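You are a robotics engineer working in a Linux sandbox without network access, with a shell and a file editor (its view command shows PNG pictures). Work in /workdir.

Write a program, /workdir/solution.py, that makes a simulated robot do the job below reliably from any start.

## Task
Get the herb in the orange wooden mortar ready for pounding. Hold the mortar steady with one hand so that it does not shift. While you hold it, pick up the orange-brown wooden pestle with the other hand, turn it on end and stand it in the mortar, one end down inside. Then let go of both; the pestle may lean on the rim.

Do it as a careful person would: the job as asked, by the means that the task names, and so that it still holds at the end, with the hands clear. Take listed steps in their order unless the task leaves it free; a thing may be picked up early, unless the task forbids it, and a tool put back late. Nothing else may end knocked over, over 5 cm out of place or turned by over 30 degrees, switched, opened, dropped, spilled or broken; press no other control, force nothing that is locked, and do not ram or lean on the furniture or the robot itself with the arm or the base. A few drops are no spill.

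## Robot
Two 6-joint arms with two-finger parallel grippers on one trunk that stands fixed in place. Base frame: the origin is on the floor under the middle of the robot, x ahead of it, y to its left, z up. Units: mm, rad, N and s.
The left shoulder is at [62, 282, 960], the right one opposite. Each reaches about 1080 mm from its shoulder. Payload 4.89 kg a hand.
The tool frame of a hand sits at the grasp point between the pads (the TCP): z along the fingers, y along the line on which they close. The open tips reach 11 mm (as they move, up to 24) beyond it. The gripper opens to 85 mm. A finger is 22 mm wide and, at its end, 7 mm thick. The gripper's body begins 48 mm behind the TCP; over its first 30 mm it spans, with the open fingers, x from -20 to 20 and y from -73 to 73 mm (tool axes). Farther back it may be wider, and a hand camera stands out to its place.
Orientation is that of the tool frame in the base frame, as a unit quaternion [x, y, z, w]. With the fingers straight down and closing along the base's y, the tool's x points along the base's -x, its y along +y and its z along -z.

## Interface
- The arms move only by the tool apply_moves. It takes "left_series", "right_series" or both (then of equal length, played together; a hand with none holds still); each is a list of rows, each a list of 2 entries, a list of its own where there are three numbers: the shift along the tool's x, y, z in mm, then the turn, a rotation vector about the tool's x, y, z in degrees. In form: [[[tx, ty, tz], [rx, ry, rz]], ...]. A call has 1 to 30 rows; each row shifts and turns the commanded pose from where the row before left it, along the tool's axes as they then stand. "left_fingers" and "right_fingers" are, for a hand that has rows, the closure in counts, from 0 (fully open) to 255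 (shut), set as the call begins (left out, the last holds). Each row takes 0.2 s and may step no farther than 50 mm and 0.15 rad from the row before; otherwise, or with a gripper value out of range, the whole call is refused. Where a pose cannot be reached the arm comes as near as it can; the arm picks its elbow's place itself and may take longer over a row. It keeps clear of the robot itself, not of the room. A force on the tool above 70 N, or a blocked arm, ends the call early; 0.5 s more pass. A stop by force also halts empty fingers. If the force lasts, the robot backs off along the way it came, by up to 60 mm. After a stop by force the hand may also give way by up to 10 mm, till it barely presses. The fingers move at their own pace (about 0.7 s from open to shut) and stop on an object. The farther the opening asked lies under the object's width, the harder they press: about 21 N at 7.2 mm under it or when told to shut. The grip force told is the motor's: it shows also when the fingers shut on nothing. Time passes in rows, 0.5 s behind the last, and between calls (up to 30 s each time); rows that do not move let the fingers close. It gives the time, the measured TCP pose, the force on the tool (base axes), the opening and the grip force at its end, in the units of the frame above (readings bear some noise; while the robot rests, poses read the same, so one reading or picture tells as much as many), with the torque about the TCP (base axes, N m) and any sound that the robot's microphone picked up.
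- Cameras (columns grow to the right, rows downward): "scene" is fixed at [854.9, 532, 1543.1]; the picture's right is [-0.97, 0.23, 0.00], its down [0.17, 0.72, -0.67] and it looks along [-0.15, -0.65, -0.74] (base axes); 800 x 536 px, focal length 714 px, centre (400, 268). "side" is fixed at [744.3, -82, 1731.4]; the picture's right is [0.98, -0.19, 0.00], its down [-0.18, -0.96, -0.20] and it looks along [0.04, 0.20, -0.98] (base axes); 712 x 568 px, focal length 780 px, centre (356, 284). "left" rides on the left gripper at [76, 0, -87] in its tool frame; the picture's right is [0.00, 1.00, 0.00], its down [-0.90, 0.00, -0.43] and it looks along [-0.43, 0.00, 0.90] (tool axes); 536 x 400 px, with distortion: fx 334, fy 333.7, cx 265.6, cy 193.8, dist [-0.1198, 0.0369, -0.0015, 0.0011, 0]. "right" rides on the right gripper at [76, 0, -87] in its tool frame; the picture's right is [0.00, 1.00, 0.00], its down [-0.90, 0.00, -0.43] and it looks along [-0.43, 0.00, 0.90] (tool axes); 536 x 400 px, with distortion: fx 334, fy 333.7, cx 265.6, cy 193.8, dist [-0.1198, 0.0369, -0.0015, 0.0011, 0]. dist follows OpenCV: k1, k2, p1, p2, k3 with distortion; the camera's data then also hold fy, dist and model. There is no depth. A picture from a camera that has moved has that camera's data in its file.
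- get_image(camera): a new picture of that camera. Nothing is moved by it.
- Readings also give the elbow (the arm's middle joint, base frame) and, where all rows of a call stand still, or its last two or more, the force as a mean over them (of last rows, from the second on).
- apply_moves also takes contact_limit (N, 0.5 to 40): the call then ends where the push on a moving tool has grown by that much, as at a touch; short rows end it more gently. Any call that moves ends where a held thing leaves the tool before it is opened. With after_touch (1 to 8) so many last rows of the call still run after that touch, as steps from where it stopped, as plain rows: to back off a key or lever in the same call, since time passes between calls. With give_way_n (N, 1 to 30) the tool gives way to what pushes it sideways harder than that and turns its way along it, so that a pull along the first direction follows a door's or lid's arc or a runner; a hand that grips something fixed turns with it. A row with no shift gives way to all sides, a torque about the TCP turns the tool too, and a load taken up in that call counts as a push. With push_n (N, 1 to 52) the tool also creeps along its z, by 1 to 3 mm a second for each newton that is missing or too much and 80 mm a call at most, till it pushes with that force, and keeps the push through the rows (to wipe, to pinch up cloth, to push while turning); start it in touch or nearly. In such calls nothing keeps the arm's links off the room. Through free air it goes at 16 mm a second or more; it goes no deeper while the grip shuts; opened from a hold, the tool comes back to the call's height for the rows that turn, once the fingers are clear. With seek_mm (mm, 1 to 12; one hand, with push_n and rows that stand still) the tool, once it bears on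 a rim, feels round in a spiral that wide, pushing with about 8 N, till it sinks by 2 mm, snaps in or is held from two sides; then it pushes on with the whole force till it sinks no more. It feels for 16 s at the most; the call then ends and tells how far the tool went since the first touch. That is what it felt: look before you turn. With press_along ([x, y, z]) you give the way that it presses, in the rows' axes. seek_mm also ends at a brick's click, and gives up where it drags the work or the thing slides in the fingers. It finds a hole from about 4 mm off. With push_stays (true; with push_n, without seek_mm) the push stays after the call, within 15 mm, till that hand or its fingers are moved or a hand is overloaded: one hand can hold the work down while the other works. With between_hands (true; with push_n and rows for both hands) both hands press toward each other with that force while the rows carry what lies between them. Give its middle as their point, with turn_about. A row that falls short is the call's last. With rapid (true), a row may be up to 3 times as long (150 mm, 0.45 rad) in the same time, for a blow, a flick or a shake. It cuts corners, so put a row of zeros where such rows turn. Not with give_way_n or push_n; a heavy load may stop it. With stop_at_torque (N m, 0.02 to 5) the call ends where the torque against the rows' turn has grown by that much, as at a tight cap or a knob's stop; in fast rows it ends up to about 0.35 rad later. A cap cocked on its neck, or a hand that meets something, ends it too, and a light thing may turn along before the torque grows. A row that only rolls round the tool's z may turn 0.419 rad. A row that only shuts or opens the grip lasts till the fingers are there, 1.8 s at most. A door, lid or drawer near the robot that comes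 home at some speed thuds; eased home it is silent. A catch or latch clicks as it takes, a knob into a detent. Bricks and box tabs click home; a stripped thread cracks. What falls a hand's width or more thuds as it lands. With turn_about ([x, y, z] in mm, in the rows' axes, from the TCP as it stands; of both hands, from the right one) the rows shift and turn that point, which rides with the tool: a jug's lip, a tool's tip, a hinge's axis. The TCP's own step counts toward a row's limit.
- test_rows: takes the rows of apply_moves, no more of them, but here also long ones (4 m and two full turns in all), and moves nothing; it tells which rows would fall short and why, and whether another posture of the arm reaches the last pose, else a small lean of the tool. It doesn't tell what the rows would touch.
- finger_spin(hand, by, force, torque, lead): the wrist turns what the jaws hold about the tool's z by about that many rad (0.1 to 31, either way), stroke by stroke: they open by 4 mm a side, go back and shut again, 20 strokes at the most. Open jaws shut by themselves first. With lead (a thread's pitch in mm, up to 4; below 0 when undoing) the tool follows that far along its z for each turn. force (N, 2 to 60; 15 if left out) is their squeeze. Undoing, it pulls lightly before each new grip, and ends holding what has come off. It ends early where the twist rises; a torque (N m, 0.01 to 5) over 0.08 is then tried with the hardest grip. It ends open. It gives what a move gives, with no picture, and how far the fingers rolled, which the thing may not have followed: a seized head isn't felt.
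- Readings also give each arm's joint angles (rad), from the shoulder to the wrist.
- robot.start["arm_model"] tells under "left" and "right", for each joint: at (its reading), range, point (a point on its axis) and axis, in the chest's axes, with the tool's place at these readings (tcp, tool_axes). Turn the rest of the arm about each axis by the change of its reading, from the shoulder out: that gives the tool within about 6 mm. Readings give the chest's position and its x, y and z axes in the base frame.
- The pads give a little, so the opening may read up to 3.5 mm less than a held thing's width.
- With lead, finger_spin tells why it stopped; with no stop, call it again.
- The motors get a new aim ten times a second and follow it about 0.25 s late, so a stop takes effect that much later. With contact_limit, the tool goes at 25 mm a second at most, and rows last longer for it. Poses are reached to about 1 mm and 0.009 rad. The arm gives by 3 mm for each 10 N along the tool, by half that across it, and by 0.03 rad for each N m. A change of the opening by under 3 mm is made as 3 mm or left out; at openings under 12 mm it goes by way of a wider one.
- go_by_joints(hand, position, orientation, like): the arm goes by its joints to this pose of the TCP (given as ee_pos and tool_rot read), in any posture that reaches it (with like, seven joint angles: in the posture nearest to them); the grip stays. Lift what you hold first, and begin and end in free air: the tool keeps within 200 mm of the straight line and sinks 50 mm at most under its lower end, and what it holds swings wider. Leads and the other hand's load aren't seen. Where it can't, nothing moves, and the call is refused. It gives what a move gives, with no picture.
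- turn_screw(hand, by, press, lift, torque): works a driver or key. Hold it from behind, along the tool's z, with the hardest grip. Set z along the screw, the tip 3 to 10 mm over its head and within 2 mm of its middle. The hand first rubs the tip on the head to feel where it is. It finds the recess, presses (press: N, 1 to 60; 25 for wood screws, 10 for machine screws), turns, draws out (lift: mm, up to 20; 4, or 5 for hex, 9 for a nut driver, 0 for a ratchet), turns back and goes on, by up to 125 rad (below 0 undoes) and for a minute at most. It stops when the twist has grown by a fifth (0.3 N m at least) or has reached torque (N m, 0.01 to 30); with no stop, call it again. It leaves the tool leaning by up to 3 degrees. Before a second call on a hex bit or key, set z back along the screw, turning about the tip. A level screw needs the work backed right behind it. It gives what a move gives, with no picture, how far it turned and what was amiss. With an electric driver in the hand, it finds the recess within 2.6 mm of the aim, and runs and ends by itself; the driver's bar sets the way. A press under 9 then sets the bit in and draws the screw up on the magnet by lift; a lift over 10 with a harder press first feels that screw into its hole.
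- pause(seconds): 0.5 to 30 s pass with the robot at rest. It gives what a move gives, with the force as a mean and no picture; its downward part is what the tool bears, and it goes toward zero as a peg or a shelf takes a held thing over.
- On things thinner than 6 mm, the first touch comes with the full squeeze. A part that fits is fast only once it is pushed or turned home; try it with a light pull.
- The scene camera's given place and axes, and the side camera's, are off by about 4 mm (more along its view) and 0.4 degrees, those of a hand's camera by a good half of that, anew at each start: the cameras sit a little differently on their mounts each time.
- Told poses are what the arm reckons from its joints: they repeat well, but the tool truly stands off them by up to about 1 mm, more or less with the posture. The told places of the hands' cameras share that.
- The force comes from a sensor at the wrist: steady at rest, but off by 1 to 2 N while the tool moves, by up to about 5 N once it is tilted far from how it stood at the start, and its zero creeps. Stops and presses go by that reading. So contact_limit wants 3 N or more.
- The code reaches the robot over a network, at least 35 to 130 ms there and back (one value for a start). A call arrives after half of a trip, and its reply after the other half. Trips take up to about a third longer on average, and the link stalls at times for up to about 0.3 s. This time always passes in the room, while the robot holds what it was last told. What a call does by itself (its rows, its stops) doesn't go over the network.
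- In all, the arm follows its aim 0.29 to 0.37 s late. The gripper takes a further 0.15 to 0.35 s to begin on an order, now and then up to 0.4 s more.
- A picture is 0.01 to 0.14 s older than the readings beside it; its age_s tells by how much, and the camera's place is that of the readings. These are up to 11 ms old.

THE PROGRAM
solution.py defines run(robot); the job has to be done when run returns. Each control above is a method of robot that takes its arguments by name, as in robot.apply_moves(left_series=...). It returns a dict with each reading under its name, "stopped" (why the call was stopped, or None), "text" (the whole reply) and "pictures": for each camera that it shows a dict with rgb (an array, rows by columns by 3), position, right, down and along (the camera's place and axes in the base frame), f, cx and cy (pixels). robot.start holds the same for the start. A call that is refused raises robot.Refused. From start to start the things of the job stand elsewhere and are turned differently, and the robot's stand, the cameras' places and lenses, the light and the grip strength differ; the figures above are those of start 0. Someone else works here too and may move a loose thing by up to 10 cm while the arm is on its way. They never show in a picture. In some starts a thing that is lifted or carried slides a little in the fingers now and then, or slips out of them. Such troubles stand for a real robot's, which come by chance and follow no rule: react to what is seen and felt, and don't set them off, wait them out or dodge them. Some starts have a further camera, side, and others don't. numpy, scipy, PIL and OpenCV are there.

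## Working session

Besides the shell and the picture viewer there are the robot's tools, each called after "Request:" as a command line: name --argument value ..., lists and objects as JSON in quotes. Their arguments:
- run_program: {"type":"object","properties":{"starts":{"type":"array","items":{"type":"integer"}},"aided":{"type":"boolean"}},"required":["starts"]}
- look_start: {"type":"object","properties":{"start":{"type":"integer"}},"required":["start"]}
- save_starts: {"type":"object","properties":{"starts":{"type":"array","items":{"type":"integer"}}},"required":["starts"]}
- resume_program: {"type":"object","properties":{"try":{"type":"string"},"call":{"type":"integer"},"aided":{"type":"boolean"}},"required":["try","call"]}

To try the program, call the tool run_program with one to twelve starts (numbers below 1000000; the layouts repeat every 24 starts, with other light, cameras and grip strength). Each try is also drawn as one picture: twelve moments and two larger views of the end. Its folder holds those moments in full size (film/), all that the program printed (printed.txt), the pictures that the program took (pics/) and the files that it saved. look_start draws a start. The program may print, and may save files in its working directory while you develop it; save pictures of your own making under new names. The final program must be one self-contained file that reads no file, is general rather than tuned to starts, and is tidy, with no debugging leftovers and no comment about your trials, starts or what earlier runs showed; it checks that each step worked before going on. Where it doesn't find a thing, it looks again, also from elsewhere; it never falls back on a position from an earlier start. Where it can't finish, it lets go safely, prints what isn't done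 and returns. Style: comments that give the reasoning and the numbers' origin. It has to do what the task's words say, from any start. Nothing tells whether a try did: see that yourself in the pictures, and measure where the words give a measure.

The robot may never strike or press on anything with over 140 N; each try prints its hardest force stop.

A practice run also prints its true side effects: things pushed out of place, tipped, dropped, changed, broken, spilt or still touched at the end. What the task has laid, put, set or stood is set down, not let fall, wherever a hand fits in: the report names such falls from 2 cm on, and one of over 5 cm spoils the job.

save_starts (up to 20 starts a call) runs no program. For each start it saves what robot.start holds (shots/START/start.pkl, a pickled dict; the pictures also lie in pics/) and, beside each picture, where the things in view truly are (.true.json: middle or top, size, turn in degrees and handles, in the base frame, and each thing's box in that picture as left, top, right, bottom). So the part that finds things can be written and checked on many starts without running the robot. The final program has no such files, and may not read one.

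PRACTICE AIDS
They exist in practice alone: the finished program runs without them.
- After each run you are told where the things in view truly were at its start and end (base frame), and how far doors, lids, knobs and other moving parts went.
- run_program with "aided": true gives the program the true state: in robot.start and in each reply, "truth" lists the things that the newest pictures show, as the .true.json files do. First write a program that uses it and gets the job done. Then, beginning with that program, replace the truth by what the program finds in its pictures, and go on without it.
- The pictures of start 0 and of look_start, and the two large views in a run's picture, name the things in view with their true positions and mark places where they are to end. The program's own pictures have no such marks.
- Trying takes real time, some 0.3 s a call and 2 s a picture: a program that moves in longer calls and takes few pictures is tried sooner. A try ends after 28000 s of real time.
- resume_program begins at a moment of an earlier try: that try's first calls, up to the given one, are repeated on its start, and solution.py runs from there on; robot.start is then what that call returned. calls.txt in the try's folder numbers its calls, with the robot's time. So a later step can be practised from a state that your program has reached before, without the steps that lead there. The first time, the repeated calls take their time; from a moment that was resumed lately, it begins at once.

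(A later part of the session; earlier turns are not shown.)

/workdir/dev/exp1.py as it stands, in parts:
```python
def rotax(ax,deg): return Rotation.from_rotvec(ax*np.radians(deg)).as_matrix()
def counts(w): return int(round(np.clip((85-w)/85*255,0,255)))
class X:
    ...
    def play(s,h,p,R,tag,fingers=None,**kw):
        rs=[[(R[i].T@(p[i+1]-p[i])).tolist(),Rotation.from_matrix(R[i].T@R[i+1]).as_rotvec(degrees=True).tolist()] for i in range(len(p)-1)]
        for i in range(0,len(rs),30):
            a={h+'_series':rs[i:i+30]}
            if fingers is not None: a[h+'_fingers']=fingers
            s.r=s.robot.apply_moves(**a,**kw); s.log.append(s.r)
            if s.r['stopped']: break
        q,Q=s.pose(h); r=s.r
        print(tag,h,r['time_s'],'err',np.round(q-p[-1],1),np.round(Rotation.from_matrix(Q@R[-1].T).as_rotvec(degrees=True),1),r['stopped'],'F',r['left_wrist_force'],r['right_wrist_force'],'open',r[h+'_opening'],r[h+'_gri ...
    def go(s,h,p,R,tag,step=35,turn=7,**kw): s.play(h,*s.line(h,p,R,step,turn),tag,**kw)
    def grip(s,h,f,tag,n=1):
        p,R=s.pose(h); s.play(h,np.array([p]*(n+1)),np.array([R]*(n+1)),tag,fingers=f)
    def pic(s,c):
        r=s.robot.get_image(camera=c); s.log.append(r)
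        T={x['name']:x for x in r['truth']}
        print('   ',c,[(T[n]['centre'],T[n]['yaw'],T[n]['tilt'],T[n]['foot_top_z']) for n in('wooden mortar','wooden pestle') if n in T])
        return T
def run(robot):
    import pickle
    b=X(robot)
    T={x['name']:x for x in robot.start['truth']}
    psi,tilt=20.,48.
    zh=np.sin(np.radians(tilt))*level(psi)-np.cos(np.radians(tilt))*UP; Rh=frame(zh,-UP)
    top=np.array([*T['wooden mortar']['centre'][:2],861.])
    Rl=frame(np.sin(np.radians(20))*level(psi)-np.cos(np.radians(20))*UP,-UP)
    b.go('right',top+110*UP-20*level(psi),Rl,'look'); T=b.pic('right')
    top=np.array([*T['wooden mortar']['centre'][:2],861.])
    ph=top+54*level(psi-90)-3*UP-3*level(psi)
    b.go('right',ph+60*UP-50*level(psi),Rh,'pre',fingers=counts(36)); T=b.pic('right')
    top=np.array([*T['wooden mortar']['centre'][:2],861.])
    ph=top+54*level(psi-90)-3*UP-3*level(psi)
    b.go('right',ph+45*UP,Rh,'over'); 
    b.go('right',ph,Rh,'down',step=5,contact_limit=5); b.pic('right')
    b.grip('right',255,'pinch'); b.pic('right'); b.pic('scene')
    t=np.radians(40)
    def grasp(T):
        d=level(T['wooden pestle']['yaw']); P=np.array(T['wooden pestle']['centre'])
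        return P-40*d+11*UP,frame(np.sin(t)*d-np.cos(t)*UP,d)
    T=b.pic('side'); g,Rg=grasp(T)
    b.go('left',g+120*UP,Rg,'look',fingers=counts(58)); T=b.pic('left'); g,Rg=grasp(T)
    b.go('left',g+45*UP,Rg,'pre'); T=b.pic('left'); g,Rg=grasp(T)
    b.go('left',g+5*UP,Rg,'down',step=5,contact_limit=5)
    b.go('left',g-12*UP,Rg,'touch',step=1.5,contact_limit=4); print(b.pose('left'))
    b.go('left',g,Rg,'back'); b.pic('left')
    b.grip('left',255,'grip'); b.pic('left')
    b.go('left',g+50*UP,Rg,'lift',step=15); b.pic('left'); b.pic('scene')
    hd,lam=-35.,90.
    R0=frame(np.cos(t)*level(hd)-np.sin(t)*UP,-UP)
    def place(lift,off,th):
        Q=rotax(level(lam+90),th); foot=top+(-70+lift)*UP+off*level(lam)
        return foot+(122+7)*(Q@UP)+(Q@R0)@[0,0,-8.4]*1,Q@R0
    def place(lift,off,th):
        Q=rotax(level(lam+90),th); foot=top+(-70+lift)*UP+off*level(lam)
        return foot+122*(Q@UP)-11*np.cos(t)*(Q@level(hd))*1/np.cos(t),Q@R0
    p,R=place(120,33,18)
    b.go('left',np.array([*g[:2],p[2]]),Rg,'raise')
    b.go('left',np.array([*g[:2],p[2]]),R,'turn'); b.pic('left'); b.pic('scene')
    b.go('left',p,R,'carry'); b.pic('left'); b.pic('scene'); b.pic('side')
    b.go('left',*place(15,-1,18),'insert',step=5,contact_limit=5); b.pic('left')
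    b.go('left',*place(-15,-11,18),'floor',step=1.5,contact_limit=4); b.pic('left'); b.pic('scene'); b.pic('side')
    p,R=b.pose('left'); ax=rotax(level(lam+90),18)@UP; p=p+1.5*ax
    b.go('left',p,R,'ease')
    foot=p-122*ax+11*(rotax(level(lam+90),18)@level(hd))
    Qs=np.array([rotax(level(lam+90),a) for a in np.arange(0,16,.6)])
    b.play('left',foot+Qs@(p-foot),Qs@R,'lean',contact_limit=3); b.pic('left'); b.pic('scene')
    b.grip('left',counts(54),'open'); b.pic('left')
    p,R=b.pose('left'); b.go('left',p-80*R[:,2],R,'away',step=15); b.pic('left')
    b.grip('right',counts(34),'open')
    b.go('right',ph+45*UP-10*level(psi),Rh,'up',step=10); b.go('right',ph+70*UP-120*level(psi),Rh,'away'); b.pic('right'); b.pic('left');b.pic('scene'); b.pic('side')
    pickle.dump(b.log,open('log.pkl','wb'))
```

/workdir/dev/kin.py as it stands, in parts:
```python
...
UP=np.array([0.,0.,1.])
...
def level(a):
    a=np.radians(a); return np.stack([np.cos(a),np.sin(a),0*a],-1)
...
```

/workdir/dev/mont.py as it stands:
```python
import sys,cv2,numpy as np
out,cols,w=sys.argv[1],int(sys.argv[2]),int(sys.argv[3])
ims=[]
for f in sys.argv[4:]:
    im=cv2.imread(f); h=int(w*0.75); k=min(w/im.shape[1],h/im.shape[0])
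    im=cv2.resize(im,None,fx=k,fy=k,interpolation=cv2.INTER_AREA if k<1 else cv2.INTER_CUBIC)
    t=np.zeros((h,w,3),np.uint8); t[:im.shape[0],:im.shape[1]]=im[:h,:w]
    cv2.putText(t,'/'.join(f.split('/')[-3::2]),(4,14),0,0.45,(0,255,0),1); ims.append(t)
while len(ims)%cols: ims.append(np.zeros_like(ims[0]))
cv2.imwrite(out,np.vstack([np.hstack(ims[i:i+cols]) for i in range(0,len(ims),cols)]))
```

```bash
cd /workdir; p=runs/004_start17/pics; ls $p/*.png | xargs -n1 basename | tr '\n' ' '; L=($(ls $p/*left.png)); R=($(ls $p/*right.png)); python3 dev/mont.py dev/z.png 4 450 ${R[1]} ${R[2]} ${R[3]} ${L[1]} ${L[2]} ${L[3]} ${L[5]} ${L[6]} ${L[7]} ${L[9]} ${L[11]} ${L[12]}
```

```text
000_left.png 000_right.png 000_scene.png 000_side.png 002_right.png 005_right.png 008_right.png 011_right.png 012_scene.png 013_side.png 016_left.png 018_left.png 023_left.png 025_left.png 027_left.png 028_scene.png 032_left.png 033_scene.png 035_left.png 036_scene.png 037_side.png 040_left.png 042_left.png 043_scene.png 044_side.png 048_left.png 049_scene.png 051_left.png 053_left.png 058_right.png 059_left.png 060_scene.png 061_side.png 
```

View /workdir/dev/z.png

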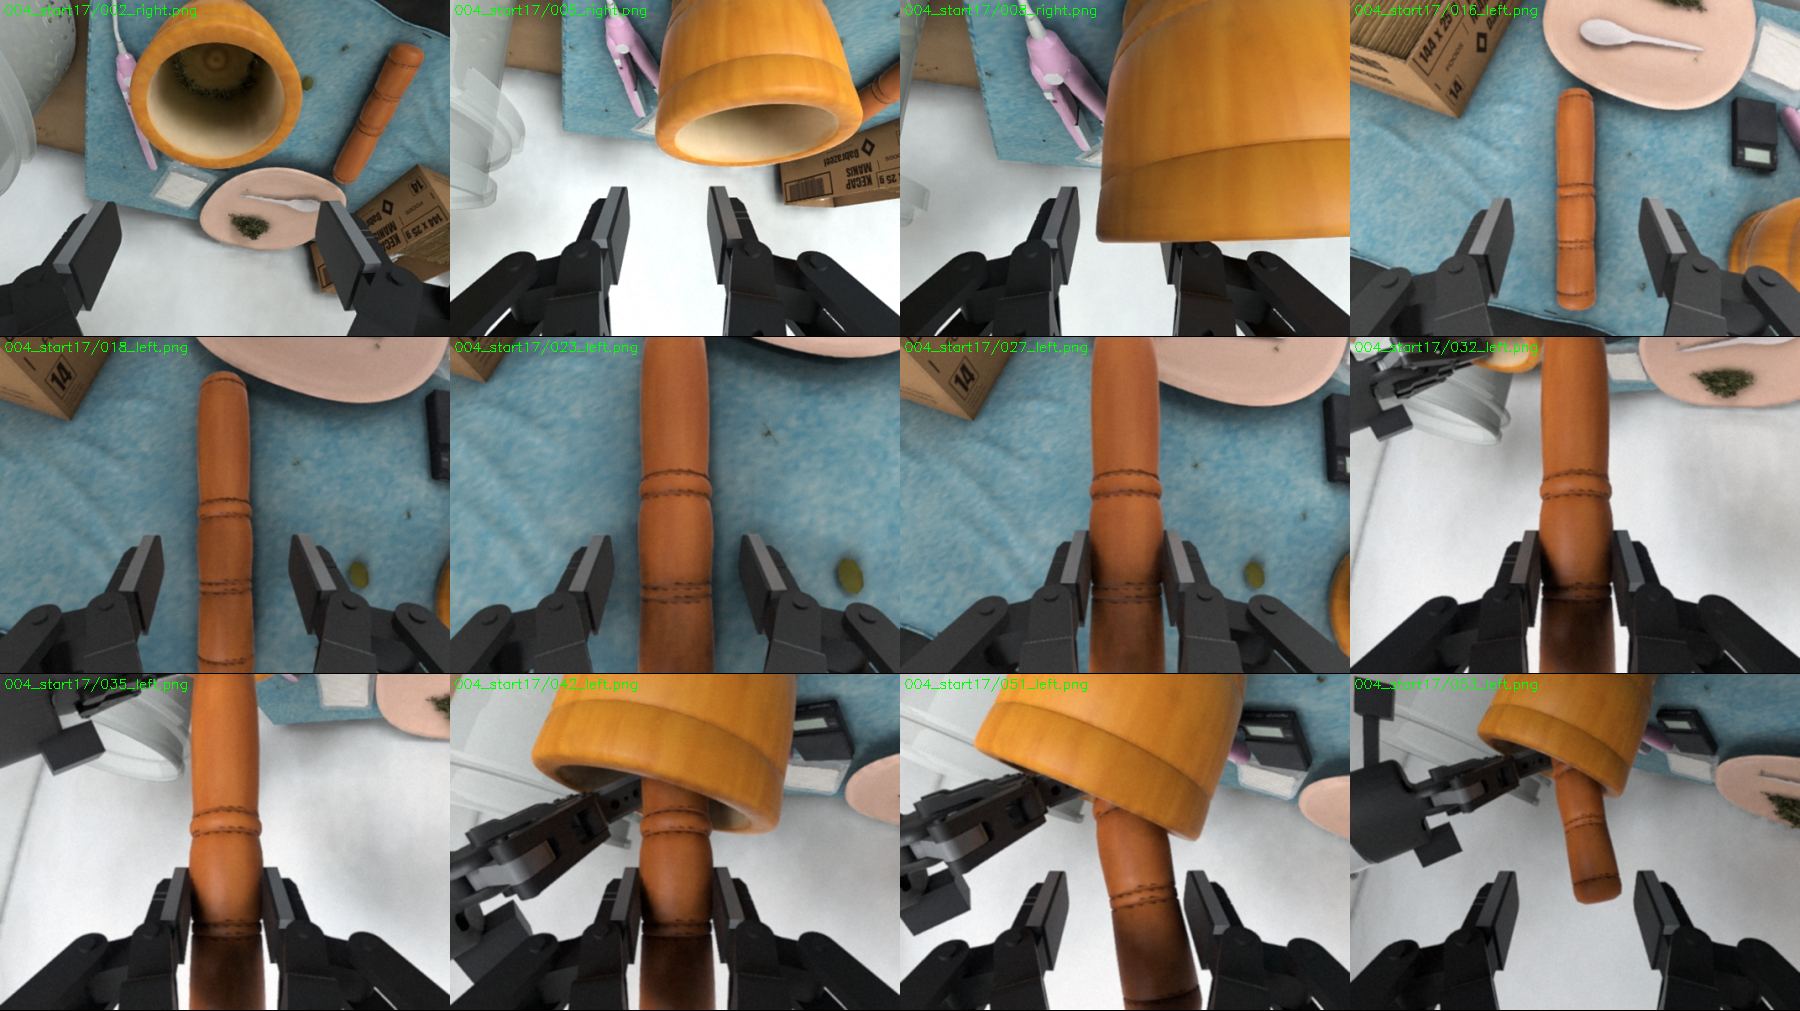

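```bash
cd /workdir; cat > dev/col.py <<'E'
import sys,pickle,json; sys.path.insert(0,'dev')
from kin import *
import cv2
def proj(p,X):
    d=np.asarray(X)-p['position']; z=d@p['along']
    return np.stack([p['cx']+p['f']*(d@p['right'])/z,p['cy']+p['f']*(d@p['down'])/z],-1)
S={}
for s in range(40):
    d=pickle.load(open(f'shots/{s}/start.pkl','rb'))
    T={x['name']:x for x in json.load(open(f'shots/{s}/pics/000_scene.true.json'))['things']}
    M=np.array(T['wooden mortar']['centre']);P=np.array(T['wooden pestle']['centre'])
    for c in('scene','side'):
        p=d['pictures'][c]; im=p['rgb'].astype(float)
        a=np.degrees(np.arctan2(*(p['position']-M)[1::-1]))
        pts={'mortar':M+55*level(a+np.linspace(-50,50,30))+UP*(25 if c=='scene' else 56),'pestle':P+np.linspace(-80,80,30)[:,None]*level(16.),
             'plate':M+[229,174,-45]+70*level(np.linspace(0,360,30)),'box':M+[200,315,0]+np.linspace(-100,100,30)[:,None]*level(-4.),'bench':M+[0,-140,-180]+np.linspace(-50,50,30)[:,None]*level(0.),'table':M+[-200,200,-55]+50*level(np.linspace(0,360,30))}
        for k,X in pts.items():
            u=np.round(proj(p,X)).astype(int); ok=(u>=0).all(1)&(u[:,0]<im.shape[1])&(u[:,1]<im.shape[0])
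            if ok.sum()<10: continue
            r,g,b=np.median(im[u[ok,1],u[ok,0]],0)
            S.setdefault((k,c),[]).append([r,g,b,(r-b)/r,(g-b)/max(r-b,1),(r-g)/r])
np.set_printoptions(precision=2,suppress=True,linewidth=200)
for k,v in sorted(S.items()):
    v=np.array(v); print(k,len(v),'min',v.min(0),'med',np.median(v,0),'max',v.max(0))
E
python3 dev/col.py
cat > dev/col2.py <<'E'
import cv2,numpy as np,sys
fs=['shots/1/pics/000_scene.png','shots/8/pics/000_scene.png','shots/9/pics/000_side.png','runs/004_start17/pics/002_right.png','runs/004_start17/pics/042_left.png']
rows=[]
for f in fs:
    im=cv2.imread(f); x=cv2.GaussianBlur(im.astype(np.float32),(0,0),1); b,g,r=cv2.split(x)
    sat=(r-b)/(r+10); hue=(g-b)/np.maximum(r-b,10)
    A=cv2.applyColorMap(np.uint8(np.clip(sat,0,1)*255),cv2.COLORMAP_TURBO); H=cv2.applyColorMap(np.uint8(np.clip(hue,0,1)*255),cv2.COLORMAP_TURBO)*(sat>0.35)[...,None]
    rows.append(np.vstack([cv2.resize(t,(380,280),interpolation=cv2.INTER_AREA) for t in (im,A,H)]))
cv2.imwrite('dev/z.png',np.hstack(rows))
E
python3 dev/col2.py
```

```text
('bench', 'scene') 13 min [65.5  50.5  19.   -0.03  0.47 -0.13] med [85.   77.   56.    0.19  0.69  0.05] max [213.   125.5  113.5    0.77  11.5    0.41]
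('bench', 'side') 39 min [ 43.5   36.    28.5   -0.47 -16.    -0.38] med [129.5  154.5  154.    -0.28  -4.    -0.24] max [249.5  210.5  225.5    0.71   6.5    0.33]
('box', 'scene') 34 min [62.5  46.   20.   -0.28 -3.   -0.23] med [119.    84.25  55.     0.53   0.47   0.28] max [158.   116.    80.     0.74   0.54   0.39]
('box', 'side') 27 min [64.   58.   42.   -0.35 -6.5  -0.26] med [90.   79.   58.    0.42  0.5   0.19] max [128.   109.5  111.     0.58   3.     0.33]
('mortar', 'scene') 40 min [129.    78.5   25.5    0.53   0.33   0.3 ] med [161.25  94.75  38.     0.77   0.48   0.4 ] max [235.   144.    84.     0.83   0.54   0.45]
('mortar', 'side') 40 min [172.5  114.5   39.     0.59   0.46   0.23] med [235.   154.75  64.5    0.73   0.53   0.35] max [255.   195.5  104.     0.81   0.61   0.43]
('pestle', 'scene') 40 min [85.   49.   26.    0.67  0.33  0.4 ] med [175.75  96.    48.25   0.72   0.38   0.45] max [243.   139.5   71.5    0.77   0.42   0.5 ]
('pestle', 'side') 40 min [173.5   96.    47.5    0.62   0.34   0.35] med [209.25 123.25  63.5    0.7    0.39   0.42] max [255.   159.    91.5    0.74   0.44   0.48]
('plate', 'scene') 40 min [192.   150.5  131.     0.11   0.26   0.01] med [234.75 197.5  172.5    0.26   0.4    0.16] max [255.   253.   225.     0.33   0.94   0.22]
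('plate', 'side') 37 min [191.   157.   130.5    0.08   0.33   0.02] med [240.   198.5  173.5    0.25   0.4    0.15] max [255.   251.   234.     0.35   0.81   0.22]
('table', 'scene') 40 min [33.5  32.   30.   -0.12 -1.5  -0.1 ] med [46.75 47.   45.    0.03  0.73  0.  ] max [70.5  66.   61.    0.16  3.    0.07]
('table', 'side') 40 min [29.5  30.   28.   -0.1  -2.   -0.08] med [50.   49.25 46.5   0.05  0.72  0.  ] max [66.5  64.   61.    0.16  2.    0.07]
```

View /workdir/dev/z.png

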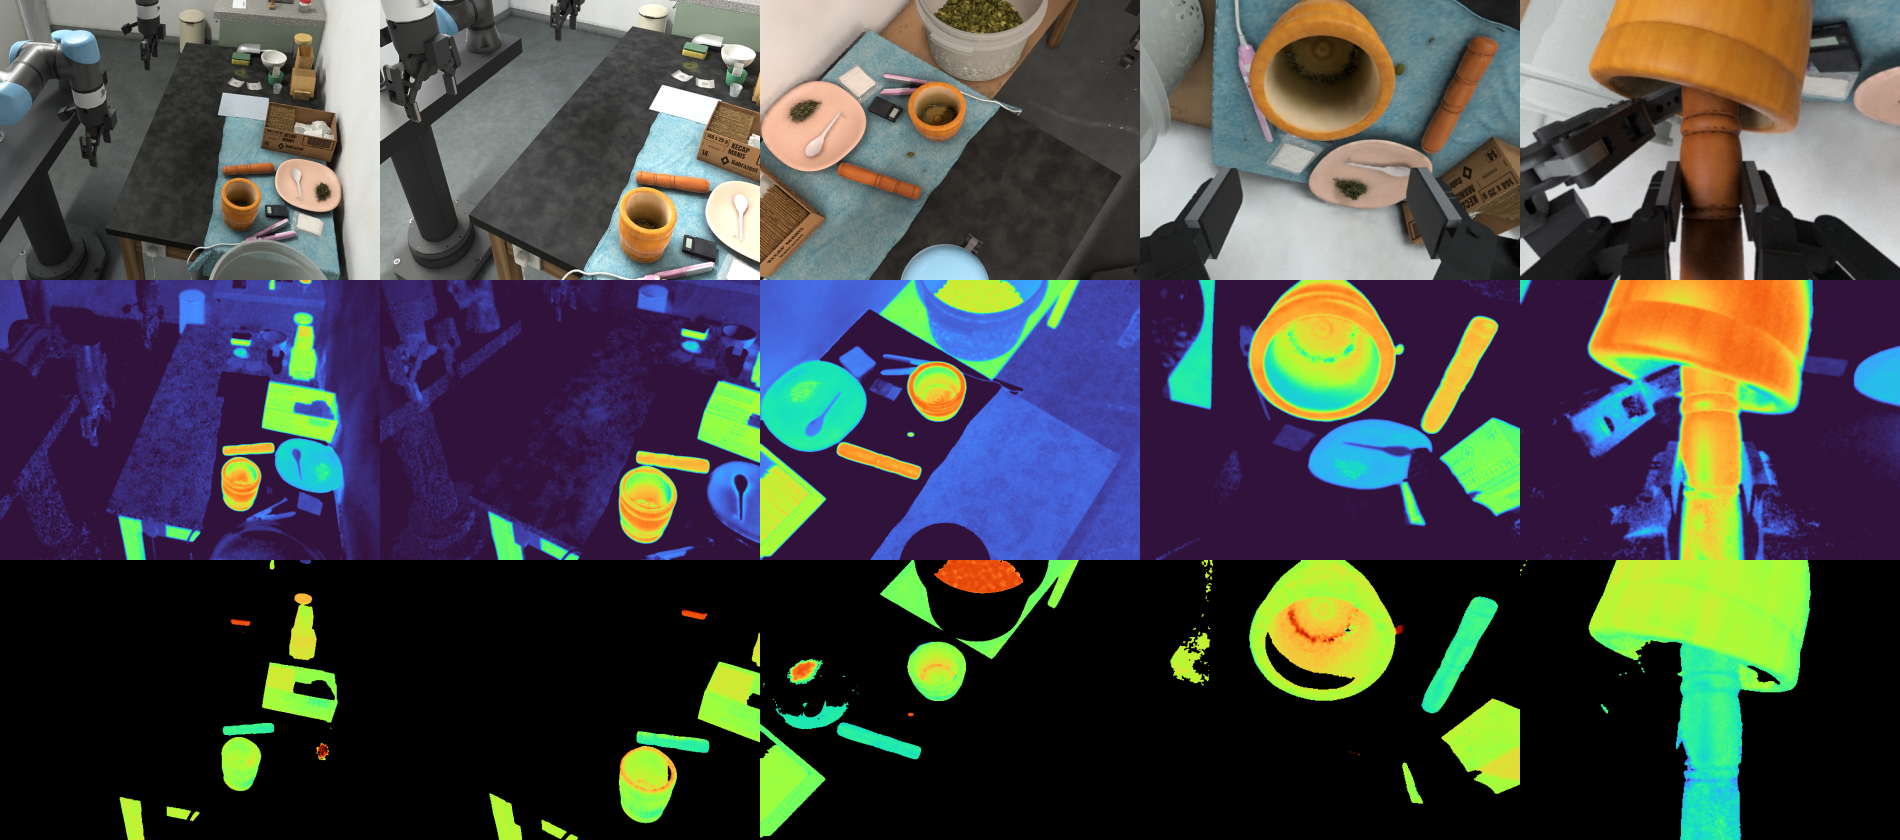

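```bash
cd /workdir; python3 - <<'E'
s=open('dev/exp1.py').read()
s=s.replace("def rotax","import builtins\n_f=open('out.txt','w')\ndef print(*a): builtins.print(*a,file=_f,flush=True)\ndef rotax",1)
s=s.replace("s.r['stopped']","s.r['stopped']").replace("r['stopped'],'F'","(r['stopped'] or '')[:110],'F'").replace("if ' ' in k and 'chest' not in k and 'joint' not in k]","if ' ' in k and 'chest' not in k and 'joint' not in k and 'mean' not in k and 'stopped' not in k]")
s=s.replace("-3*UP-3*level(psi)","-3*UP-5.3*level(psi)").replace("top+110*UP-20*level(psi),Rl","top+130*UP-70*level(psi),Rl").replace("ph+60*UP-50*level(psi)","ph+65*UP-30*level(psi)")
s=s.replace("T=b.pic('right')","T.update(b.pic('right'))").replace("T=b.pic('left')","T.update(b.pic('left'))").replace("T=b.pic('side')","T.update(b.pic('scene'))").replace("; b.pic('side')","")
s=s.replace("place(120,33,18)","place(120,30,11)").replace("place(15,-1,18)","place(15,10,11)").replace("place(-15,-11,18)","place(-15,4,11)").replace("level(lam+90),18)","level(lam+90),11)").replace("np.arange(0,16,.6)","np.arange(0,7.5,.6)")
s=s.replace("    b.grip('left',counts(54),'open')","    b.grip('left',counts(38),'open');b.grip('left',counts(54),'open')")
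s=s.replace("b.grip('right',255,'pinch'); b.pic('right'); b.pic('scene')","b.grip('right',255,'pinch'); b.pic('right')").replace("b.pic('left'); b.pic('scene')","b.pic('left')")
open('dev/exp1b.py','w').write(s)
E
cat dev/kin.py dev/exp1b.py > solution.py
```

```text
(no output)
```

Request:
run_program --starts '[0,1,2,3,4,6,7,8,9,10]' --aided true

```text
start 0: the program ran to its end; ended at 60 s after 45 calls; force stops 0; side effects: none; picture: runs/006_start0/film.png
truly, at the start (base frame, mm): wooden mortar middle [896.0, -74.0, 805.0], turned -90.0 degrees; wooden pestle middle [913.0, 127.0, 766.0], turned 16.0 degrees; mortar top [896.0, -74.0, 776.0], turned -90.0 degrees; sealer plug middle [625.0, -179.0, 654.0], turned 0.0 degrees; spare plastic liner sheet middle [865.0, 521.0, 749.0], its own corners [[755.0, 606.0, 749.0], [755.0, 436.0, 749.0], [975.0, 436.0, 750.0], [975.0, 606.0, 749.0]], 100% lying open; sealer power key middle [968.0, -152.0, 770.0], slid to -0.0 (shut 0.0, open 2.0)
truly, at the end (base frame, mm): wooden mortar middle [895.0, -76.0, 805.0], turned -89.0 degrees; wooden pestle middle [897.0, -41.0, 871.0], turned -90.0 degrees; mortar top [895.0, -76.0, 776.0], turned -89.0 degrees; sealer power key middle [968.0, -152.0, 770.0], slid to -0.0 (shut 0.0, open 2.0); scale power key middle [992.0, -15.0, 762.0], slid to -0.0 (shut 0.0, open 1.0); scale tare key middle [997.0, -51.0, 762.0], slid to -0.0 (shut 0.0, open 1.0); pocket scale middle [1018.0, -30.0, 757.0], turned -83.0 degrees; heat sealer middle [998.0, -131.0, 760.0], turned 24.0 degrees; sealer jaw middle [1006.0, -100.0, 760.0], turned to 14.7 degrees (shut 15.0, open 0.0); plastic spoon middle [1094.0, 103.0, 756.0], turned 97.0 degrees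; sealed sachet middle [1015.0, 265.0, 796.0], turned -94.0 degrees; sealed sachet middle [1014.0, 269.0, 797.0], turned -94.0 degrees; sealed sachet middle [1016.0, 273.0, 796.0], turned -94.0 degrees; leaf bucket middle [993.0, -390.0, 758.0], turned -90.0 degrees; sealed sachet middle [1016.0, 277.0, 797.0], turned -94.0 degrees; sealed sachet middle [1016.0, 282.0, 797.0], turned -94.0 degrees
truly, parts that move: sealer power key slides from 0 (shut) to 2 (open) mm: -0 at the start, -0 to -0 on the way, -0 at the end; scale tare key slides from 0 (shut) to 1 (open) mm: -0 at the start, -0 to -0 on the way, -0 at the end; sealer jaw turns from 15 (shut) to 0 (open) degrees: 14.7 at the start, 14.7 to 14.7 on the way, 14.7 at the end; scale power key slides from 0 (shut) to 1 (open) mm: -0 at the start, -0 to -0 on the way, -0 at the end

start 1: the program ran to its end; ended at 62 s after 45 calls; force stops 0; side effects: none; picture: runs/006_start1/film.png
truly, at the start (base frame, mm): wooden mortar middle [896.0, -124.0, 805.0], turned -90.0 degrees; wooden pestle middle [913.0, 77.0, 766.0], turned 16.0 degrees; mortar top [896.0, -124.0, 776.0], turned -90.0 degrees; sealer plug middle [625.0, -229.0, 654.0], turned 0.0 degrees
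truly, at the end (base frame, mm): wooden mortar middle [895.0, -126.0, 805.0], turned -90.0 degrees; wooden pestle middle [895.0, -91.0, 871.0], turned -91.0 degrees; mortar top [895.0, -126.0, 776.0], turned -90.0 degrees; sealer power key middle [968.0, -202.0, 770.0], slid to -0.0 (shut 0.0, open 2.0); scale power key middle [992.0, -65.0, 762.0], slid to -0.0 (shut 0.0, open 1.0); scale tare key middle [997.0, -101.0, 762.0], slid to -0.0 (shut 0.0, open 1.0); heat sealer middle [998.0, -181.0, 760.0], turned 24.0 degrees; pocket scale middle [1018.0, -80.0, 757.0], turned -83.0 degrees; sealer jaw middle [1006.0, -150.0, 760.0], turned to 14.7 degrees (shut 15.0, open 0.0); sealer plug middle [625.0, -229.0, 654.0], turned 0.0 degrees; plastic spoon middle [1094.0, 53.0, 756.0], turned 97.0 degrees; sealed sachet middle [1015.0, 215.0, 796.0], turned -94.0 degrees; sealed sachet middle [1014.0, 219.0, 797.0], turned -94.0 degrees; leaf bucket middle [993.0, -440.0, 758.0], turned -90.0 degrees; sealed sachet middle [1016.0, 223.0, 796.0], turned -94.0 degrees; sealed sachet middle [1016.0, 227.0, 797.0], turned -94.0 degrees
truly, parts that move: scale tare key slides from 0 (shut) to 1 (open) mm: -0 at the start, -0 to -0 on the way, -0 at the end; sealer jaw turns from 15 (shut) to 0 (open) degrees: 14.7 at the start, 14.7 to 14.7 on the way, 14.7 at the end; scale power key slides from 0 (shut) to 1 (open) mm: -0 at the start, -0 to -0 on the way, -0 at the end; sealer power key slides from 0 (shut) to 2 (open) mm: -0 at the start, -0 to -0 on the way, -0 at the end

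start 2: the program ran to its end; ended at 60 s after 45 calls; force stops 0; side effects: none; picture: runs/006_start2/film.png
truly, at the start (base frame, mm): wooden mortar middle [946.0, -124.0, 805.0], turned -90.0 degrees; wooden pestle middle [963.0, 77.0, 766.0], turned 16.0 degrees; mortar top [946.0, -124.0, 776.0], turned -90.0 degrees; sealer plug middle [675.0, -229.0, 654.0], turned 0.0 degrees; spare plastic liner sheet middle [915.0, 471.0, 749.0], its own corners [[805.0, 556.0, 749.0], [805.0, 386.0, 749.0], [1025.0, 387.0, 750.0], [1025.0, 556.0, 749.0]], 100% lying open
truly, at the end (base frame, mm): wooden mortar middle [946.0, -126.0, 805.0], turned -90.0 degrees; wooden pestle middle [946.0, -91.0, 871.0], turned -94.0 degrees; mortar top [946.0, -126.0, 776.0], turned -90.0 degrees; sealer power key middle [1018.0, -202.0, 770.0], slid to -0.0 (shut 0.0, open 2.0); scale power key middle [1042.0, -65.0, 762.0], slid to -0.0 (shut 0.0, open 1.0); scale tare key middle [1047.0, -101.0, 762.0], slid to -0.0 (shut 0.0, open 1.0); heat sealer middle [1048.0, -181.0, 760.0], turned 24.0 degrees; pocket scale middle [1068.0, -80.0, 757.0], turned -83.0 degrees; sealer jaw middle [1056.0, -149.0, 760.0], turned to 14.7 degrees (shut 15.0, open 0.0); sealer plug middle [675.0, -229.0, 654.0], turned 0.0 degrees; plastic spoon middle [1144.0, 53.0, 756.0], turned 97.0 degrees; sealed sachet middle [1065.0, 215.0, 796.0], turned -94.0 degrees; sealed sachet middle [1064.0, 219.0, 797.0], turned -94.0 degrees; leaf bucket middle [1043.0, -440.0, 758.0], turned -90.0 degrees; sealed sachet middle [1066.0, 223.0, 796.0], turned -94.0 degrees; sealed sachet middle [1066.0, 227.0, 797.0], turned -94.0 degrees
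truly, parts that move: scale tare key slides from 0 (shut) to 1 (open) mm: -0 at the start, -0 to -0 on the way, -0 at the end; sealer jaw turns from 15 (shut) to 0 (open) degrees: 14.7 at the start, 14.7 to 14.7 on the way, 14.7 at the end; scale power key slides from 0 (shut) to 1 (open) mm: -0 at the start, -0 to -0 on the way, -0 at the end; sealer power key slides from 0 (shut) to 2 (open) mm: -0 at the start, -0 to -0 on the way, -0 at the end

start 3: the program ran to its end; ended at 61 s after 45 calls; force stops 0; side effects: none; picture: runs/006_start3/film.png
truly, at the start (base frame, mm): wooden mortar middle [896.0, -74.0, 805.0], turned -90.0 degrees; wooden pestle middle [913.0, 127.0, 766.0], turned 16.0 degrees; mortar top [896.0, -74.0, 776.0], turned -90.0 degrees; sealer plug middle [625.0, -179.0, 654.0], turned 0.0 degrees; leaf bucket middle [993.0, -390.0, 758.0], turned -90.0 degrees
truly, at the end (base frame, mm): wooden mortar middle [895.0, -76.0, 805.0], turned -89.0 degrees; wooden pestle middle [912.0, 117.0, 767.0], turned 15.0 degrees; mortar top [895.0, -76.0, 776.0], turned -89.0 degrees; scale power key middle [992.0, -15.0, 762.0], slid to -0.0 (shut 0.0, open 1.0); sealer power key middle [968.0, -152.0, 770.0], slid to -0.0 (shut 0.0, open 2.0); scale tare key middle [997.0, -51.0, 762.0], slid to -0.0 (shut 0.0, open 1.0); pocket scale middle [1018.0, -30.0, 757.0], turned -83.0 degrees; heat sealer middle [998.0, -131.0, 760.0], turned 24.0 degrees; sealer jaw middle [1006.0, -100.0, 760.0], turned to 14.7 degrees (shut 15.0, open 0.0); sealer plug middle [625.0, -179.0, 654.0], turned 0.0 degrees; plastic spoon middle [1094.0, 103.0, 756.0], turned 97.0 degrees; sealed sachet middle [1015.0, 265.0, 796.0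], turned -94.0 degrees; sealed sachet middle [1014.0, 269.0, 797.0], turned -94.0 degrees; sealed sachet middle [1016.0, 273.0, 796.0], turned -94.0 degrees; sealed sachet middle [1016.0, 277.0, 797.0], turned -94.0 degrees; leaf bucket middle [993.0, -390.0, 758.0], turned -90.0 degrees
truly, parts that move: scale tare key slides from 0 (shut) to 1 (open) mm: -0 at the start, -0 to -0 on the way, -0 at the end; sealer jaw turns from 15 (shut) to 0 (open) degrees: 14.7 at the start, 14.7 to 14.7 on the way, 14.7 at the end; scale power key slides from 0 (shut) to 1 (open) mm: -0 at the start, -0 to -0 on the way, -0 at the end; sealer power key slides from 0 (shut) to 2 (open) mm: -0 at the start, -0 to -0 on the way, -0 at the end

start 4: the program ran to its end; ended at 61 s after 45 calls; force stops 0; side effects: none; picture: runs/006_start4/film.png
truly, at the start (base frame, mm): wooden mortar middle [896.0, -124.0, 805.0], turned -90.0 degrees; wooden pestle middle [913.0, 77.0, 766.0], turned 16.0 degrees; mortar top [896.0, -124.0, 776.0], turned -90.0 degrees; sealer plug middle [625.0, -229.0, 654.0], turned 0.0 degrees; sealer power key middle [968.0, -202.0, 770.0], slid to -0.0 (shut 0.0, open 2.0)
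truly, at the end (base frame, mm): wooden mortar middle [896.0, -126.0, 805.0], turned -90.0 degrees; wooden pestle middle [910.0, 77.0, 766.0], turned 16.0 degrees; mortar top [896.0, -126.0, 776.0], turned -90.0 degrees; scale power key middle [992.0, -65.0, 762.0], slid to -0.0 (shut 0.0, open 1.0); sealer power key middle [968.0, -202.0, 770.0], slid to -0.0 (shut 0.0, open 2.0); scale tare key middle [997.0, -101.0, 762.0], slid to -0.0 (shut 0.0, open 1.0); pocket scale middle [1018.0, -80.0, 757.0], turned -83.0 degrees; heat sealer middle [998.0, -181.0, 760.0], turned 24.0 degrees; sealer jaw middle [1006.0, -150.0, 760.0], turned to 14.7 degrees (shut 15.0, open 0.0); sealer plug middle [625.0, -229.0, 654.0], turned 0.0 degrees; plastic spoon middle [1094.0, 53.0, 756.0], turned 97.0 degrees; sealed sachet middle [1014.0, 219.0, 797.0], turned -94.0 degrees; sealed sachet middle [1016.0, 223.0, 796.0], turned -94.0 degrees; sealed sachet middle [1016.0, 227.0, 797.0], turned -94.0 degrees; leaf bucket middle [993.0, -440.0, 758.0], turned -90.0 degrees; sealed sachet middle [1016.0, 232.0, 797.0], turned -94.0 degrees
truly, parts that move: sealer power key slides from 0 (shut) to 2 (open) mm: -0 at the start, -0 to -0 on the way, -0 at the end; scale tare key slides from 0 (shut) to 1 (open) mm: -0 at the start, -0 to -0 on the way, -0 at the end; sealer jaw turns from 15 (shut) to 0 (open) degrees: 14.7 at the start, 14.7 to 14.7 on the way, 14.7 at the end; scale power key slides from 0 (shut) to 1 (open) mm: -0 at the start, -0 to -0 on the way, -0 at the end

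start 6: the program ran to its end; ended at 62 s after 45 calls; force stops 0; side effects: none; picture: runs/006_start6/film.png
truly, at the start (base frame, mm): wooden mortar middle [896.0, -74.0, 805.0], turned -90.0 degrees; wooden pestle middle [913.0, 127.0, 766.0], turned 16.0 degrees; mortar top [896.0, -74.0, 776.0], turned -90.0 degrees; sealer plug middle [625.0, -179.0, 654.0], turned 0.0 degrees
truly, at the end (base frame, mm): wooden mortar middle [897.0, -76.0, 805.0], turned -90.0 degrees; wooden pestle middle [896.0, -42.0, 870.0], turned -93.0 degrees; mortar top [897.0, -76.0, 776.0], turned -90.0 degrees; sealer power key middle [968.0, -152.0, 770.0], slid to -0.0 (shut 0.0, open 2.0); scale power key middle [992.0, -15.0, 762.0], slid to -0.0 (shut 0.0, open 1.0); scale tare key middle [997.0, -51.0, 762.0], slid to -0.0 (shut 0.0, open 1.0); heat sealer middle [998.0, -131.0, 760.0], turned 24.0 degrees; pocket scale middle [1018.0, -30.0, 757.0], turned -83.0 degrees; sealer jaw middle [1006.0, -100.0, 760.0], turned to 14.7 degrees (shut 15.0, open 0.0); sealer plug middle [625.0, -179.0, 654.0], turned 0.0 degrees; plastic spoon middle [1094.0, 103.0, 756.0], turned 97.0 degrees; sealed sachet middle [1015.0, 265.0, 796.0], turned -94.0 degrees; sealed sachet middle [1014.0, 269.0, 797.0], turned -94.0 degrees; leaf bucket middle [993.0, -390.0, 758.0], turned -90.0 degrees; sealed sachet middle [1016.0, 273.0, 796.0], turned -94.0 degrees; sealed sachet middle [1016.0, 277.0, 797.0], turned -94.0 degrees
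truly, parts that move: scale tare key slides from 0 (shut) to 1 (open) mm: -0 at the start, -0 to -0 on the way, -0 at the end; sealer jaw turns from 15 (shut) to 0 (open) degrees: 14.7 at the start, 14.7 to 14.7 on the way, 14.7 at the end; scale power key slides from 0 (shut) to 1 (open) mm: -0 at the start, -0 to -0 on the way, -0 at the end; sealer power key slides from 0 (shut) to 2 (open) mm: -0 at the start, -0 to -0 on the way, -0 at the end

start 7: the program ran to its end; ended at 63 s after 45 calls; force stops 0; side effects: none; picture: runs/006_start7/film.png
truly, at the start (base frame, mm): wooden mortar middle [896.0, -124.0, 805.0], turned -90.0 degrees; wooden pestle middle [913.0, 77.0, 766.0], turned 16.0 degrees; mortar top [896.0, -124.0, 776.0], turned -90.0 degrees; sealer plug middle [625.0, -229.0, 654.0], turned 0.0 degrees
truly, at the end (base frame, mm): wooden mortar middle [895.0, -126.0, 805.0], turned -89.0 degrees; wooden pestle middle [895.0, -91.0, 871.0], turned -93.0 degrees; mortar top [895.0, -126.0, 776.0], turned -89.0 degrees; sealer power key middle [968.0, -202.0, 770.0], slid to -0.0 (shut 0.0, open 2.0); scale power key middle [992.0, -65.0, 762.0], slid to -0.0 (shut 0.0, open 1.0); scale tare key middle [997.0, -101.0, 762.0], slid to -0.0 (shut 0.0, open 1.0); heat sealer middle [998.0, -181.0, 760.0], turned 24.0 degrees; pocket scale middle [1018.0, -80.0, 757.0], turned -83.0 degrees; sealer jaw middle [1006.0, -150.0, 760.0], turned to 14.7 degrees (shut 15.0, open 0.0); sealer plug middle [625.0, -229.0, 654.0], turned 0.0 degrees; plastic spoon middle [1094.0, 53.0, 756.0], turned 97.0 degrees; sealed sachet middle [1015.0, 215.0, 796.0], turned -94.0 degrees; sealed sachet middle [1014.0, 219.0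, 797.0], turned -94.0 degrees; leaf bucket middle [993.0, -440.0, 758.0], turned -90.0 degrees; sealed sachet middle [1016.0, 223.0, 796.0], turned -94.0 degrees; sealed sachet middle [1016.0, 227.0, 797.0], turned -94.0 degrees
truly, parts that move: sealer power key slides from 0 (shut) to 2 (open) mm: -0 at the start, -0 to -0 on the way, -0 at the end; scale tare key slides from 0 (shut) to 1 (open) mm: -0 at the start, -0 to -0 on the way, -0 at the end; sealer jaw turns from 15 (shut) to 0 (open) degrees: 14.7 at the start, 14.7 to 14.7 on the way, 14.7 at the end; scale power key slides from 0 (shut) to 1 (open) mm: -0 at the start, -0 to -0 on the way, -0 at the end

start 8: the program ran to its end; ended at 62 s after 45 calls; force stops 0; side effects: none; picture: runs/006_start8/film.png
truly, at the start (base frame, mm): wooden mortar middle [946.0, -124.0, 805.0], turned -90.0 degrees; wooden pestle middle [963.0, 77.0, 766.0], turned 16.0 degrees; mortar top [946.0, -124.0, 776.0], turned -90.0 degrees; sealer plug middle [675.0, -229.0, 654.0], turned 0.0 degrees
truly, at the end (base frame, mm): wooden mortar middle [946.0, -126.0, 805.0], turned -90.0 degrees; wooden pestle middle [947.0, -91.0, 871.0], turned -89.0 degrees; mortar top [946.0, -126.0, 776.0], turned -90.0 degrees; sealer power key middle [1018.0, -202.0, 770.0], slid to -0.0 (shut 0.0, open 2.0); scale power key middle [1042.0, -65.0, 762.0], slid to -0.0 (shut 0.0, open 1.0); scale tare key middle [1047.0, -101.0, 762.0], slid to -0.0 (shut 0.0, open 1.0); heat sealer middle [1048.0, -181.0, 760.0], turned 24.0 degrees; pocket scale middle [1068.0, -80.0, 757.0], turned -83.0 degrees; sealer jaw middle [1056.0, -150.0, 760.0], turned to 14.7 degrees (shut 15.0, open 0.0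); sealer plug middle [675.0, -229.0, 654.0], turned 0.0 degrees; plastic spoon middle [1144.0, 53.0, 756.0], turned 97.0 degrees; sealed sachet middle [1065.0, 215.0, 796.0], turned -94.0 degrees; sealed sachet middle [1064.0, 219.0, 797.0], turned -94.0 degrees; leaf bucket middle [1043.0, -440.0, 758.0], turned -90.0 degrees; sealed sachet middle [1066.0, 223.0, 796.0], turned -94.0 degrees; sealed sachet middle [1066.0, 227.0, 797.0], turned -94.0 degrees
truly, parts that move: scale tare key slides from 0 (shut) to 1 (open) mm: -0 at the start, -0 to -0 on the way, -0 at the end; sealer jaw turns from 15 (shut) to 0 (open) degrees: 14.7 at the start, 14.7 to 14.7 on the way, 14.7 at the end; scale power key slides from 0 (shut) to 1 (open) mm: -0 at the start, -0 to -0 on the way, -0 at the end; sealer power key slides from 0 (shut) to 2 (open) mm: -0 at the start, -0 to -0 on the way, -0 at the end

start 9: the program ran to its end; ended at 59 s after 45 calls; force stops 0; side effects: none; picture: runs/006_start9/film.png
truly, at the start (base frame, mm): wooden mortar middle [896.0, -74.0, 805.0], turned -90.0 degrees; wooden pestle middle [913.0, 127.0, 766.0], turned 16.0 degrees; mortar top [896.0, -74.0, 776.0], turned -90.0 degrees; sealer plug middle [625.0, -179.0, 654.0], turned 0.0 degrees; sealed sachet middle [1014.0, 269.0, 797.0], turned -94.0 degrees; sealed sachet middle [1015.0, 265.0, 796.0], turned -94.0 degrees; sealed sachet middle [1013.0, 287.0, 797.0], turned -94.0 degrees; sealed sachet middle [1016.0, 273.0, 796.0], turned -94.0 degrees; sealed sachet middle [1016.0, 277.0, 797.0], turned -94.0 degrees; sealed sachet middle [1013.0, 295.0, 797.0], turned -94.0 degrees; sealed sachet middle [1016.0, 282.0, 797.0], turned -94.0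 degrees; sealed sachet middle [1014.0, 291.0, 796.0], turned -94.0 degrees; sealed sachet middle [1013.0, 299.0, 796.0], turned -94.0 degrees; sealed sachet middle [1015.0, 304.0, 797.0], turned -94.0 degrees; sealed sachet middle [1014.0, 308.0, 796.0], turned -94.0 degrees; sealed sachet middle [1015.0, 312.0, 797.0], turned -94.0 degrees
truly, at the end (base frame, mm): wooden mortar middle [895.0, -76.0, 805.0], turned -89.0 degrees; wooden pestle middle [895.0, -41.0, 871.0], turned -92.0 degrees; mortar top [895.0, -76.0, 776.0], turned -89.0 degrees; sealer power key middle [968.0, -152.0, 770.0], slid to -0.0 (shut 0.0, open 2.0); scale power key middle [992.0, -15.0, 762.0], slid to -0.0 (shut 0.0, open 1.0); scale tare key middle [997.0, -51.0, 762.0], slid to -0.0 (shut 0.0, open 1.0); heat sealer middle [998.0, -131.0, 760.0], turned 24.0 degrees; pocket scale middle [1018.0, -30.0, 757.0], turned -83.0 degrees; sealer jaw middle [1006.0, -100.0, 760.0], turned to 14.7 degrees (shut 15.0, open 0.0); sealer plug middle [625.0, -179.0, 654.0], turned 0.0 degrees; plastic spoon middle [1094.0, 103.0, 756.0], turned 97.0 degrees; sealed sachet middle [1015.0, 265.0, 796.0], turned -94.0 degrees; sealed sachet middle [1014.0, 269.0, 797.0], turned -94.0 degrees; leaf bucket middle [993.0, -390.0, 758.0], turned -90.0 degrees; sealed sachet middle [1016.0, 273.0, 796.0], turned -94.0 degrees; sealed sachet middle [1016.0, 277.0, 797.0], turned -94.0 degrees
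truly, parts that move: sealer power key slides from 0 (shut) to 2 (open) mm: -0 at the start, -0 to -0 on the way, -0 at the end; scale tare key slides from 0 (shut) to 1 (open) mm: -0 at the start, -0 to -0 on the way, -0 at the end; sealer jaw turns from 15 (shut) to 0 (open) degrees: 14.7 at the start, 14.7 to 14.7 on the way, 14.7 at the end; scale power key slides from 0 (shut) to 1 (open) mm: -0 at the start, -0 to -0 on the way, -0 at the end

start 10: the program ran to its end; ended at 57 s after 45 calls; force stops 0; side effects: none; picture: runs/006_start10/film.png
truly, at the start (base frame, mm): wooden mortar middle [896.0, -124.0, 805.0], turned -90.0 degrees; wooden pestle middle [913.0, 77.0, 766.0], turned 16.0 degrees; mortar top [896.0, -124.0, 776.0], turned -90.0 degrees; sealer plug middle [625.0, -229.0, 654.0], turned 0.0 degrees
truly, at the end (base frame, mm): wooden mortar middle [896.0, -126.0, 805.0], turned -90.0 degrees; wooden pestle middle [884.0, -93.0, 871.0], turned -81.0 degrees; mortar top [896.0, -126.0, 776.0], turned -90.0 degrees; sealer power key middle [968.0, -202.0, 770.0], slid to -0.0 (shut 0.0, open 2.0); scale power key middle [992.0, -65.0, 762.0], slid to -0.0 (shut 0.0, open 1.0); scale tare key middle [997.0, -101.0, 762.0], slid to -0.0 (shut 0.0, open 1.0); heat sealer middle [998.0, -181.0, 760.0], turned 24.0 degrees; pocket scale middle [1018.0, -80.0, 757.0], turned -83.0 degrees; sealer jaw middle [1006.0, -150.0, 760.0], turned to 14.7 degrees (shut 15.0, open 0.0); sealer plug middle [625.0, -229.0, 654.0], turned 0.0 degrees; plastic spoon middle [1094.0, 53.0, 756.0], turned 97.0 degrees; leaf bucket middle [993.0, -440.0, 758.0], turned -90.0 degrees; sealed sachet middle [1014.0, 219.0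, 797.0], turned -94.0 degrees; sealed sachet middle [1016.0, 223.0, 796.0], turned -94.0 degrees; filter bag pack middle [1122.0, -104.0, 754.0], turned -102.0 degrees; sealed sachet middle [1016.0, 227.0, 797.0], turned -94.0 degrees
truly, parts that move: scale tare key slides from 0 (shut) to 1 (open) mm: -0 at the start, -0 to -0 on the way, -0 at the end; sealer jaw turns from 15 (shut) to 0 (open) degrees: 14.7 at the start, 14.7 to 14.7 on the way, 14.7 at the end; scale power key slides from 0 (shut) to 1 (open) mm: -0 at the start, -0 to -0 on the way, -0 at the end; sealer power key slides from 0 (shut) to 2 (open) mm: -0 at the start, -0 to -0 on the way, -0 at the end
```

```bash
cd /workdir; for s in 3 4; do echo == $s; grep -A5 -E '^grip' runs/006_start$s/out.txt | cut -c1-260; done; echo; for s in 0 1 2 6 7 8 9 10; do echo $s $(grep -E '^(pinch|grip|lift|turn|carry|lean)' runs/006_start$s/out.txt | sed -E 's/.*open ([0-9.]+ [0-9.]+).*/[\1]/'); done; echo == 10;  grep -A12 -E '^lift' runs/006_start10/out.txt | cut -c1-160 | grep '^  '
```

```text
== 3
grip left 25.8 err [-0.1 -0.1 -0.3] [-0.   0.3 -0. ]  F [-1.2, -0.4, -0.4] [-0.5, 1.1, 0.9] open 32.3 42.0 []
    left [([895.0, -75.0, 805.0], -89.0, 0, [750.0, 861.0]), ([913.0, 127.0, 766.0], 16.0, 9, [746.0, 787.0])]
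lift left 27.3 err [ 0.5 -0.5  0.4] [-0.1  0.1  0.2] stopped in row 4 (left hand): the held thing left the tool; the commanded pose is now the measured one F [-1.2, -0.5, -1.0] [-0.5, 0.9, 0.9] open 0.0 21.9 []
    left [([895.0, -75.0, 805.0], -89.0, 0, [750.0, 861.0]), ([912.0, 117.0, 767.0], 15.0, 50, [742.0, 792.0])]
raise left 29.2 err [-0.   0.4 -0.3] [0.  0.3 0.3]  F [-1.2, -1.1, -1.7] [0.0, 0.7, 1.1] open 0.0 22.0 []
turn left 35.1 err [ 0.1 -0.4  0.2] [ 0.2 -0.  -0.2]  F [0.8, 1.5, 0.0] [-0.3, 0.2, 1.2] open 0.0 22.0 []
== 4
grip left 25.5 err [0.2 0.1 0.5] [ 0.1  0.2 -0.1]  F [2.9, -2.2, 3.9] [-0.8, -0.4, 0.6] open 32.4 39.1 []
    left [([896.0, -126.0, 805.0], -90.0, 0, [750.0, 861.0]), ([913.0, 78.0, 766.0], 16.0, 9, [746.0, 787.0])]
lift left 27.1 err [ 0.2  0.  -0.3] [ 0.1  0.  -0.2] stopped in row 4 (left hand): the held thing left the tool; the commanded pose is now the measured one F [2.6, -2.0, 3.8] [-0.2, -0.1, 0.0] open 0.0 31.5 []
    left [([896.0, -126.0, 805.0], -90.0, 0, [750.0, 861.0]), ([910.0, 77.0, 766.0], 16.0, 9, [746.0, 787.0])]
raise left 29.2 err [0.3 0.3 0.1] [ 0.1  0.1 -0.2]  F [2.3, -1.7, 3.7] [-0.6, -0.7, 0.5] open 0.0 31.4 []
turn left 35.1 err [-0.   0.1 -0.1] [-0.   0.3  0.3]  F [-0.2, -3.7, 1.0] [-0.7, -1.1, 0.7] open 0.0 31.3 []

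0 [17.1 20.5] [32.5 20.5] [32.5 20.8] [32.5 21.2] [32.5 20.4] [32.5 20.7]
1 [17.6 39.0] [32.4 38.2] [32.4 38.6] [32.4 38.1] [32.4 38.3] [32.4 38.3]
2 [17.0 43.3] [32.6 44.3] [32.6 44.2] [32.6 43.8] [32.6 43.6] [32.6 43.6]
6 [17.2 25.0] [32.4 24.7] [32.4 24.8] [32.4 24.8] [32.4 25.2] [32.4 24.4]
7 [17.2 30.4] [32.4 30.4] [32.4 30.2] [32.4 30.5] [32.4 30.6] [32.4 30.5]
8 [17.2 35.5] [32.4 34.9] [32.4 34.2] [32.4 34.7] [32.4 34.4] [32.4 35.1]
9 [17.3 30.4] [32.4 30.9] [32.4 31.2] [32.4 31.0] [32.4 31.1] [32.4 30.8]
10 [17.3 39.0] [32.3 39.2] [32.3 38.9] [32.3 39.1] [32.3 38.6] [32.3 39.3]
== 10
    left [([896.0, -126.0, 805.0], -90.0, 0, [750.0, 861.0]), ([913.0, 77.0, 816.0], 16.0, 9, [796.0, 836.0])]
    left [([896.0, -126.0, 805.0], -90.0, 0, [750.0, 861.0]), ([882.0, 51.0, 991.0], -91.0, 97, [891.0, 1091.0])]
    left [([896.0, -126.0, 805.0], -90.0, 0, [750.0, 861.0]), ([897.0, -78.0, 991.0], -90.0, 98, [891.0, 1091.0])]
    left [([896.0, -126.0, 805.0], -90.0, 0, [750.0, 861.0]), ([894.0, -98.0, 885.0], -91.0, 97, [786.0, 985.0])]
    left [([896.0, -126.0, 805.0], -90.0, 0, [750.0, 861.0]), ([895.0, -101.0, 873.0], -91.0, 97, [773.0, 972.0])]
```

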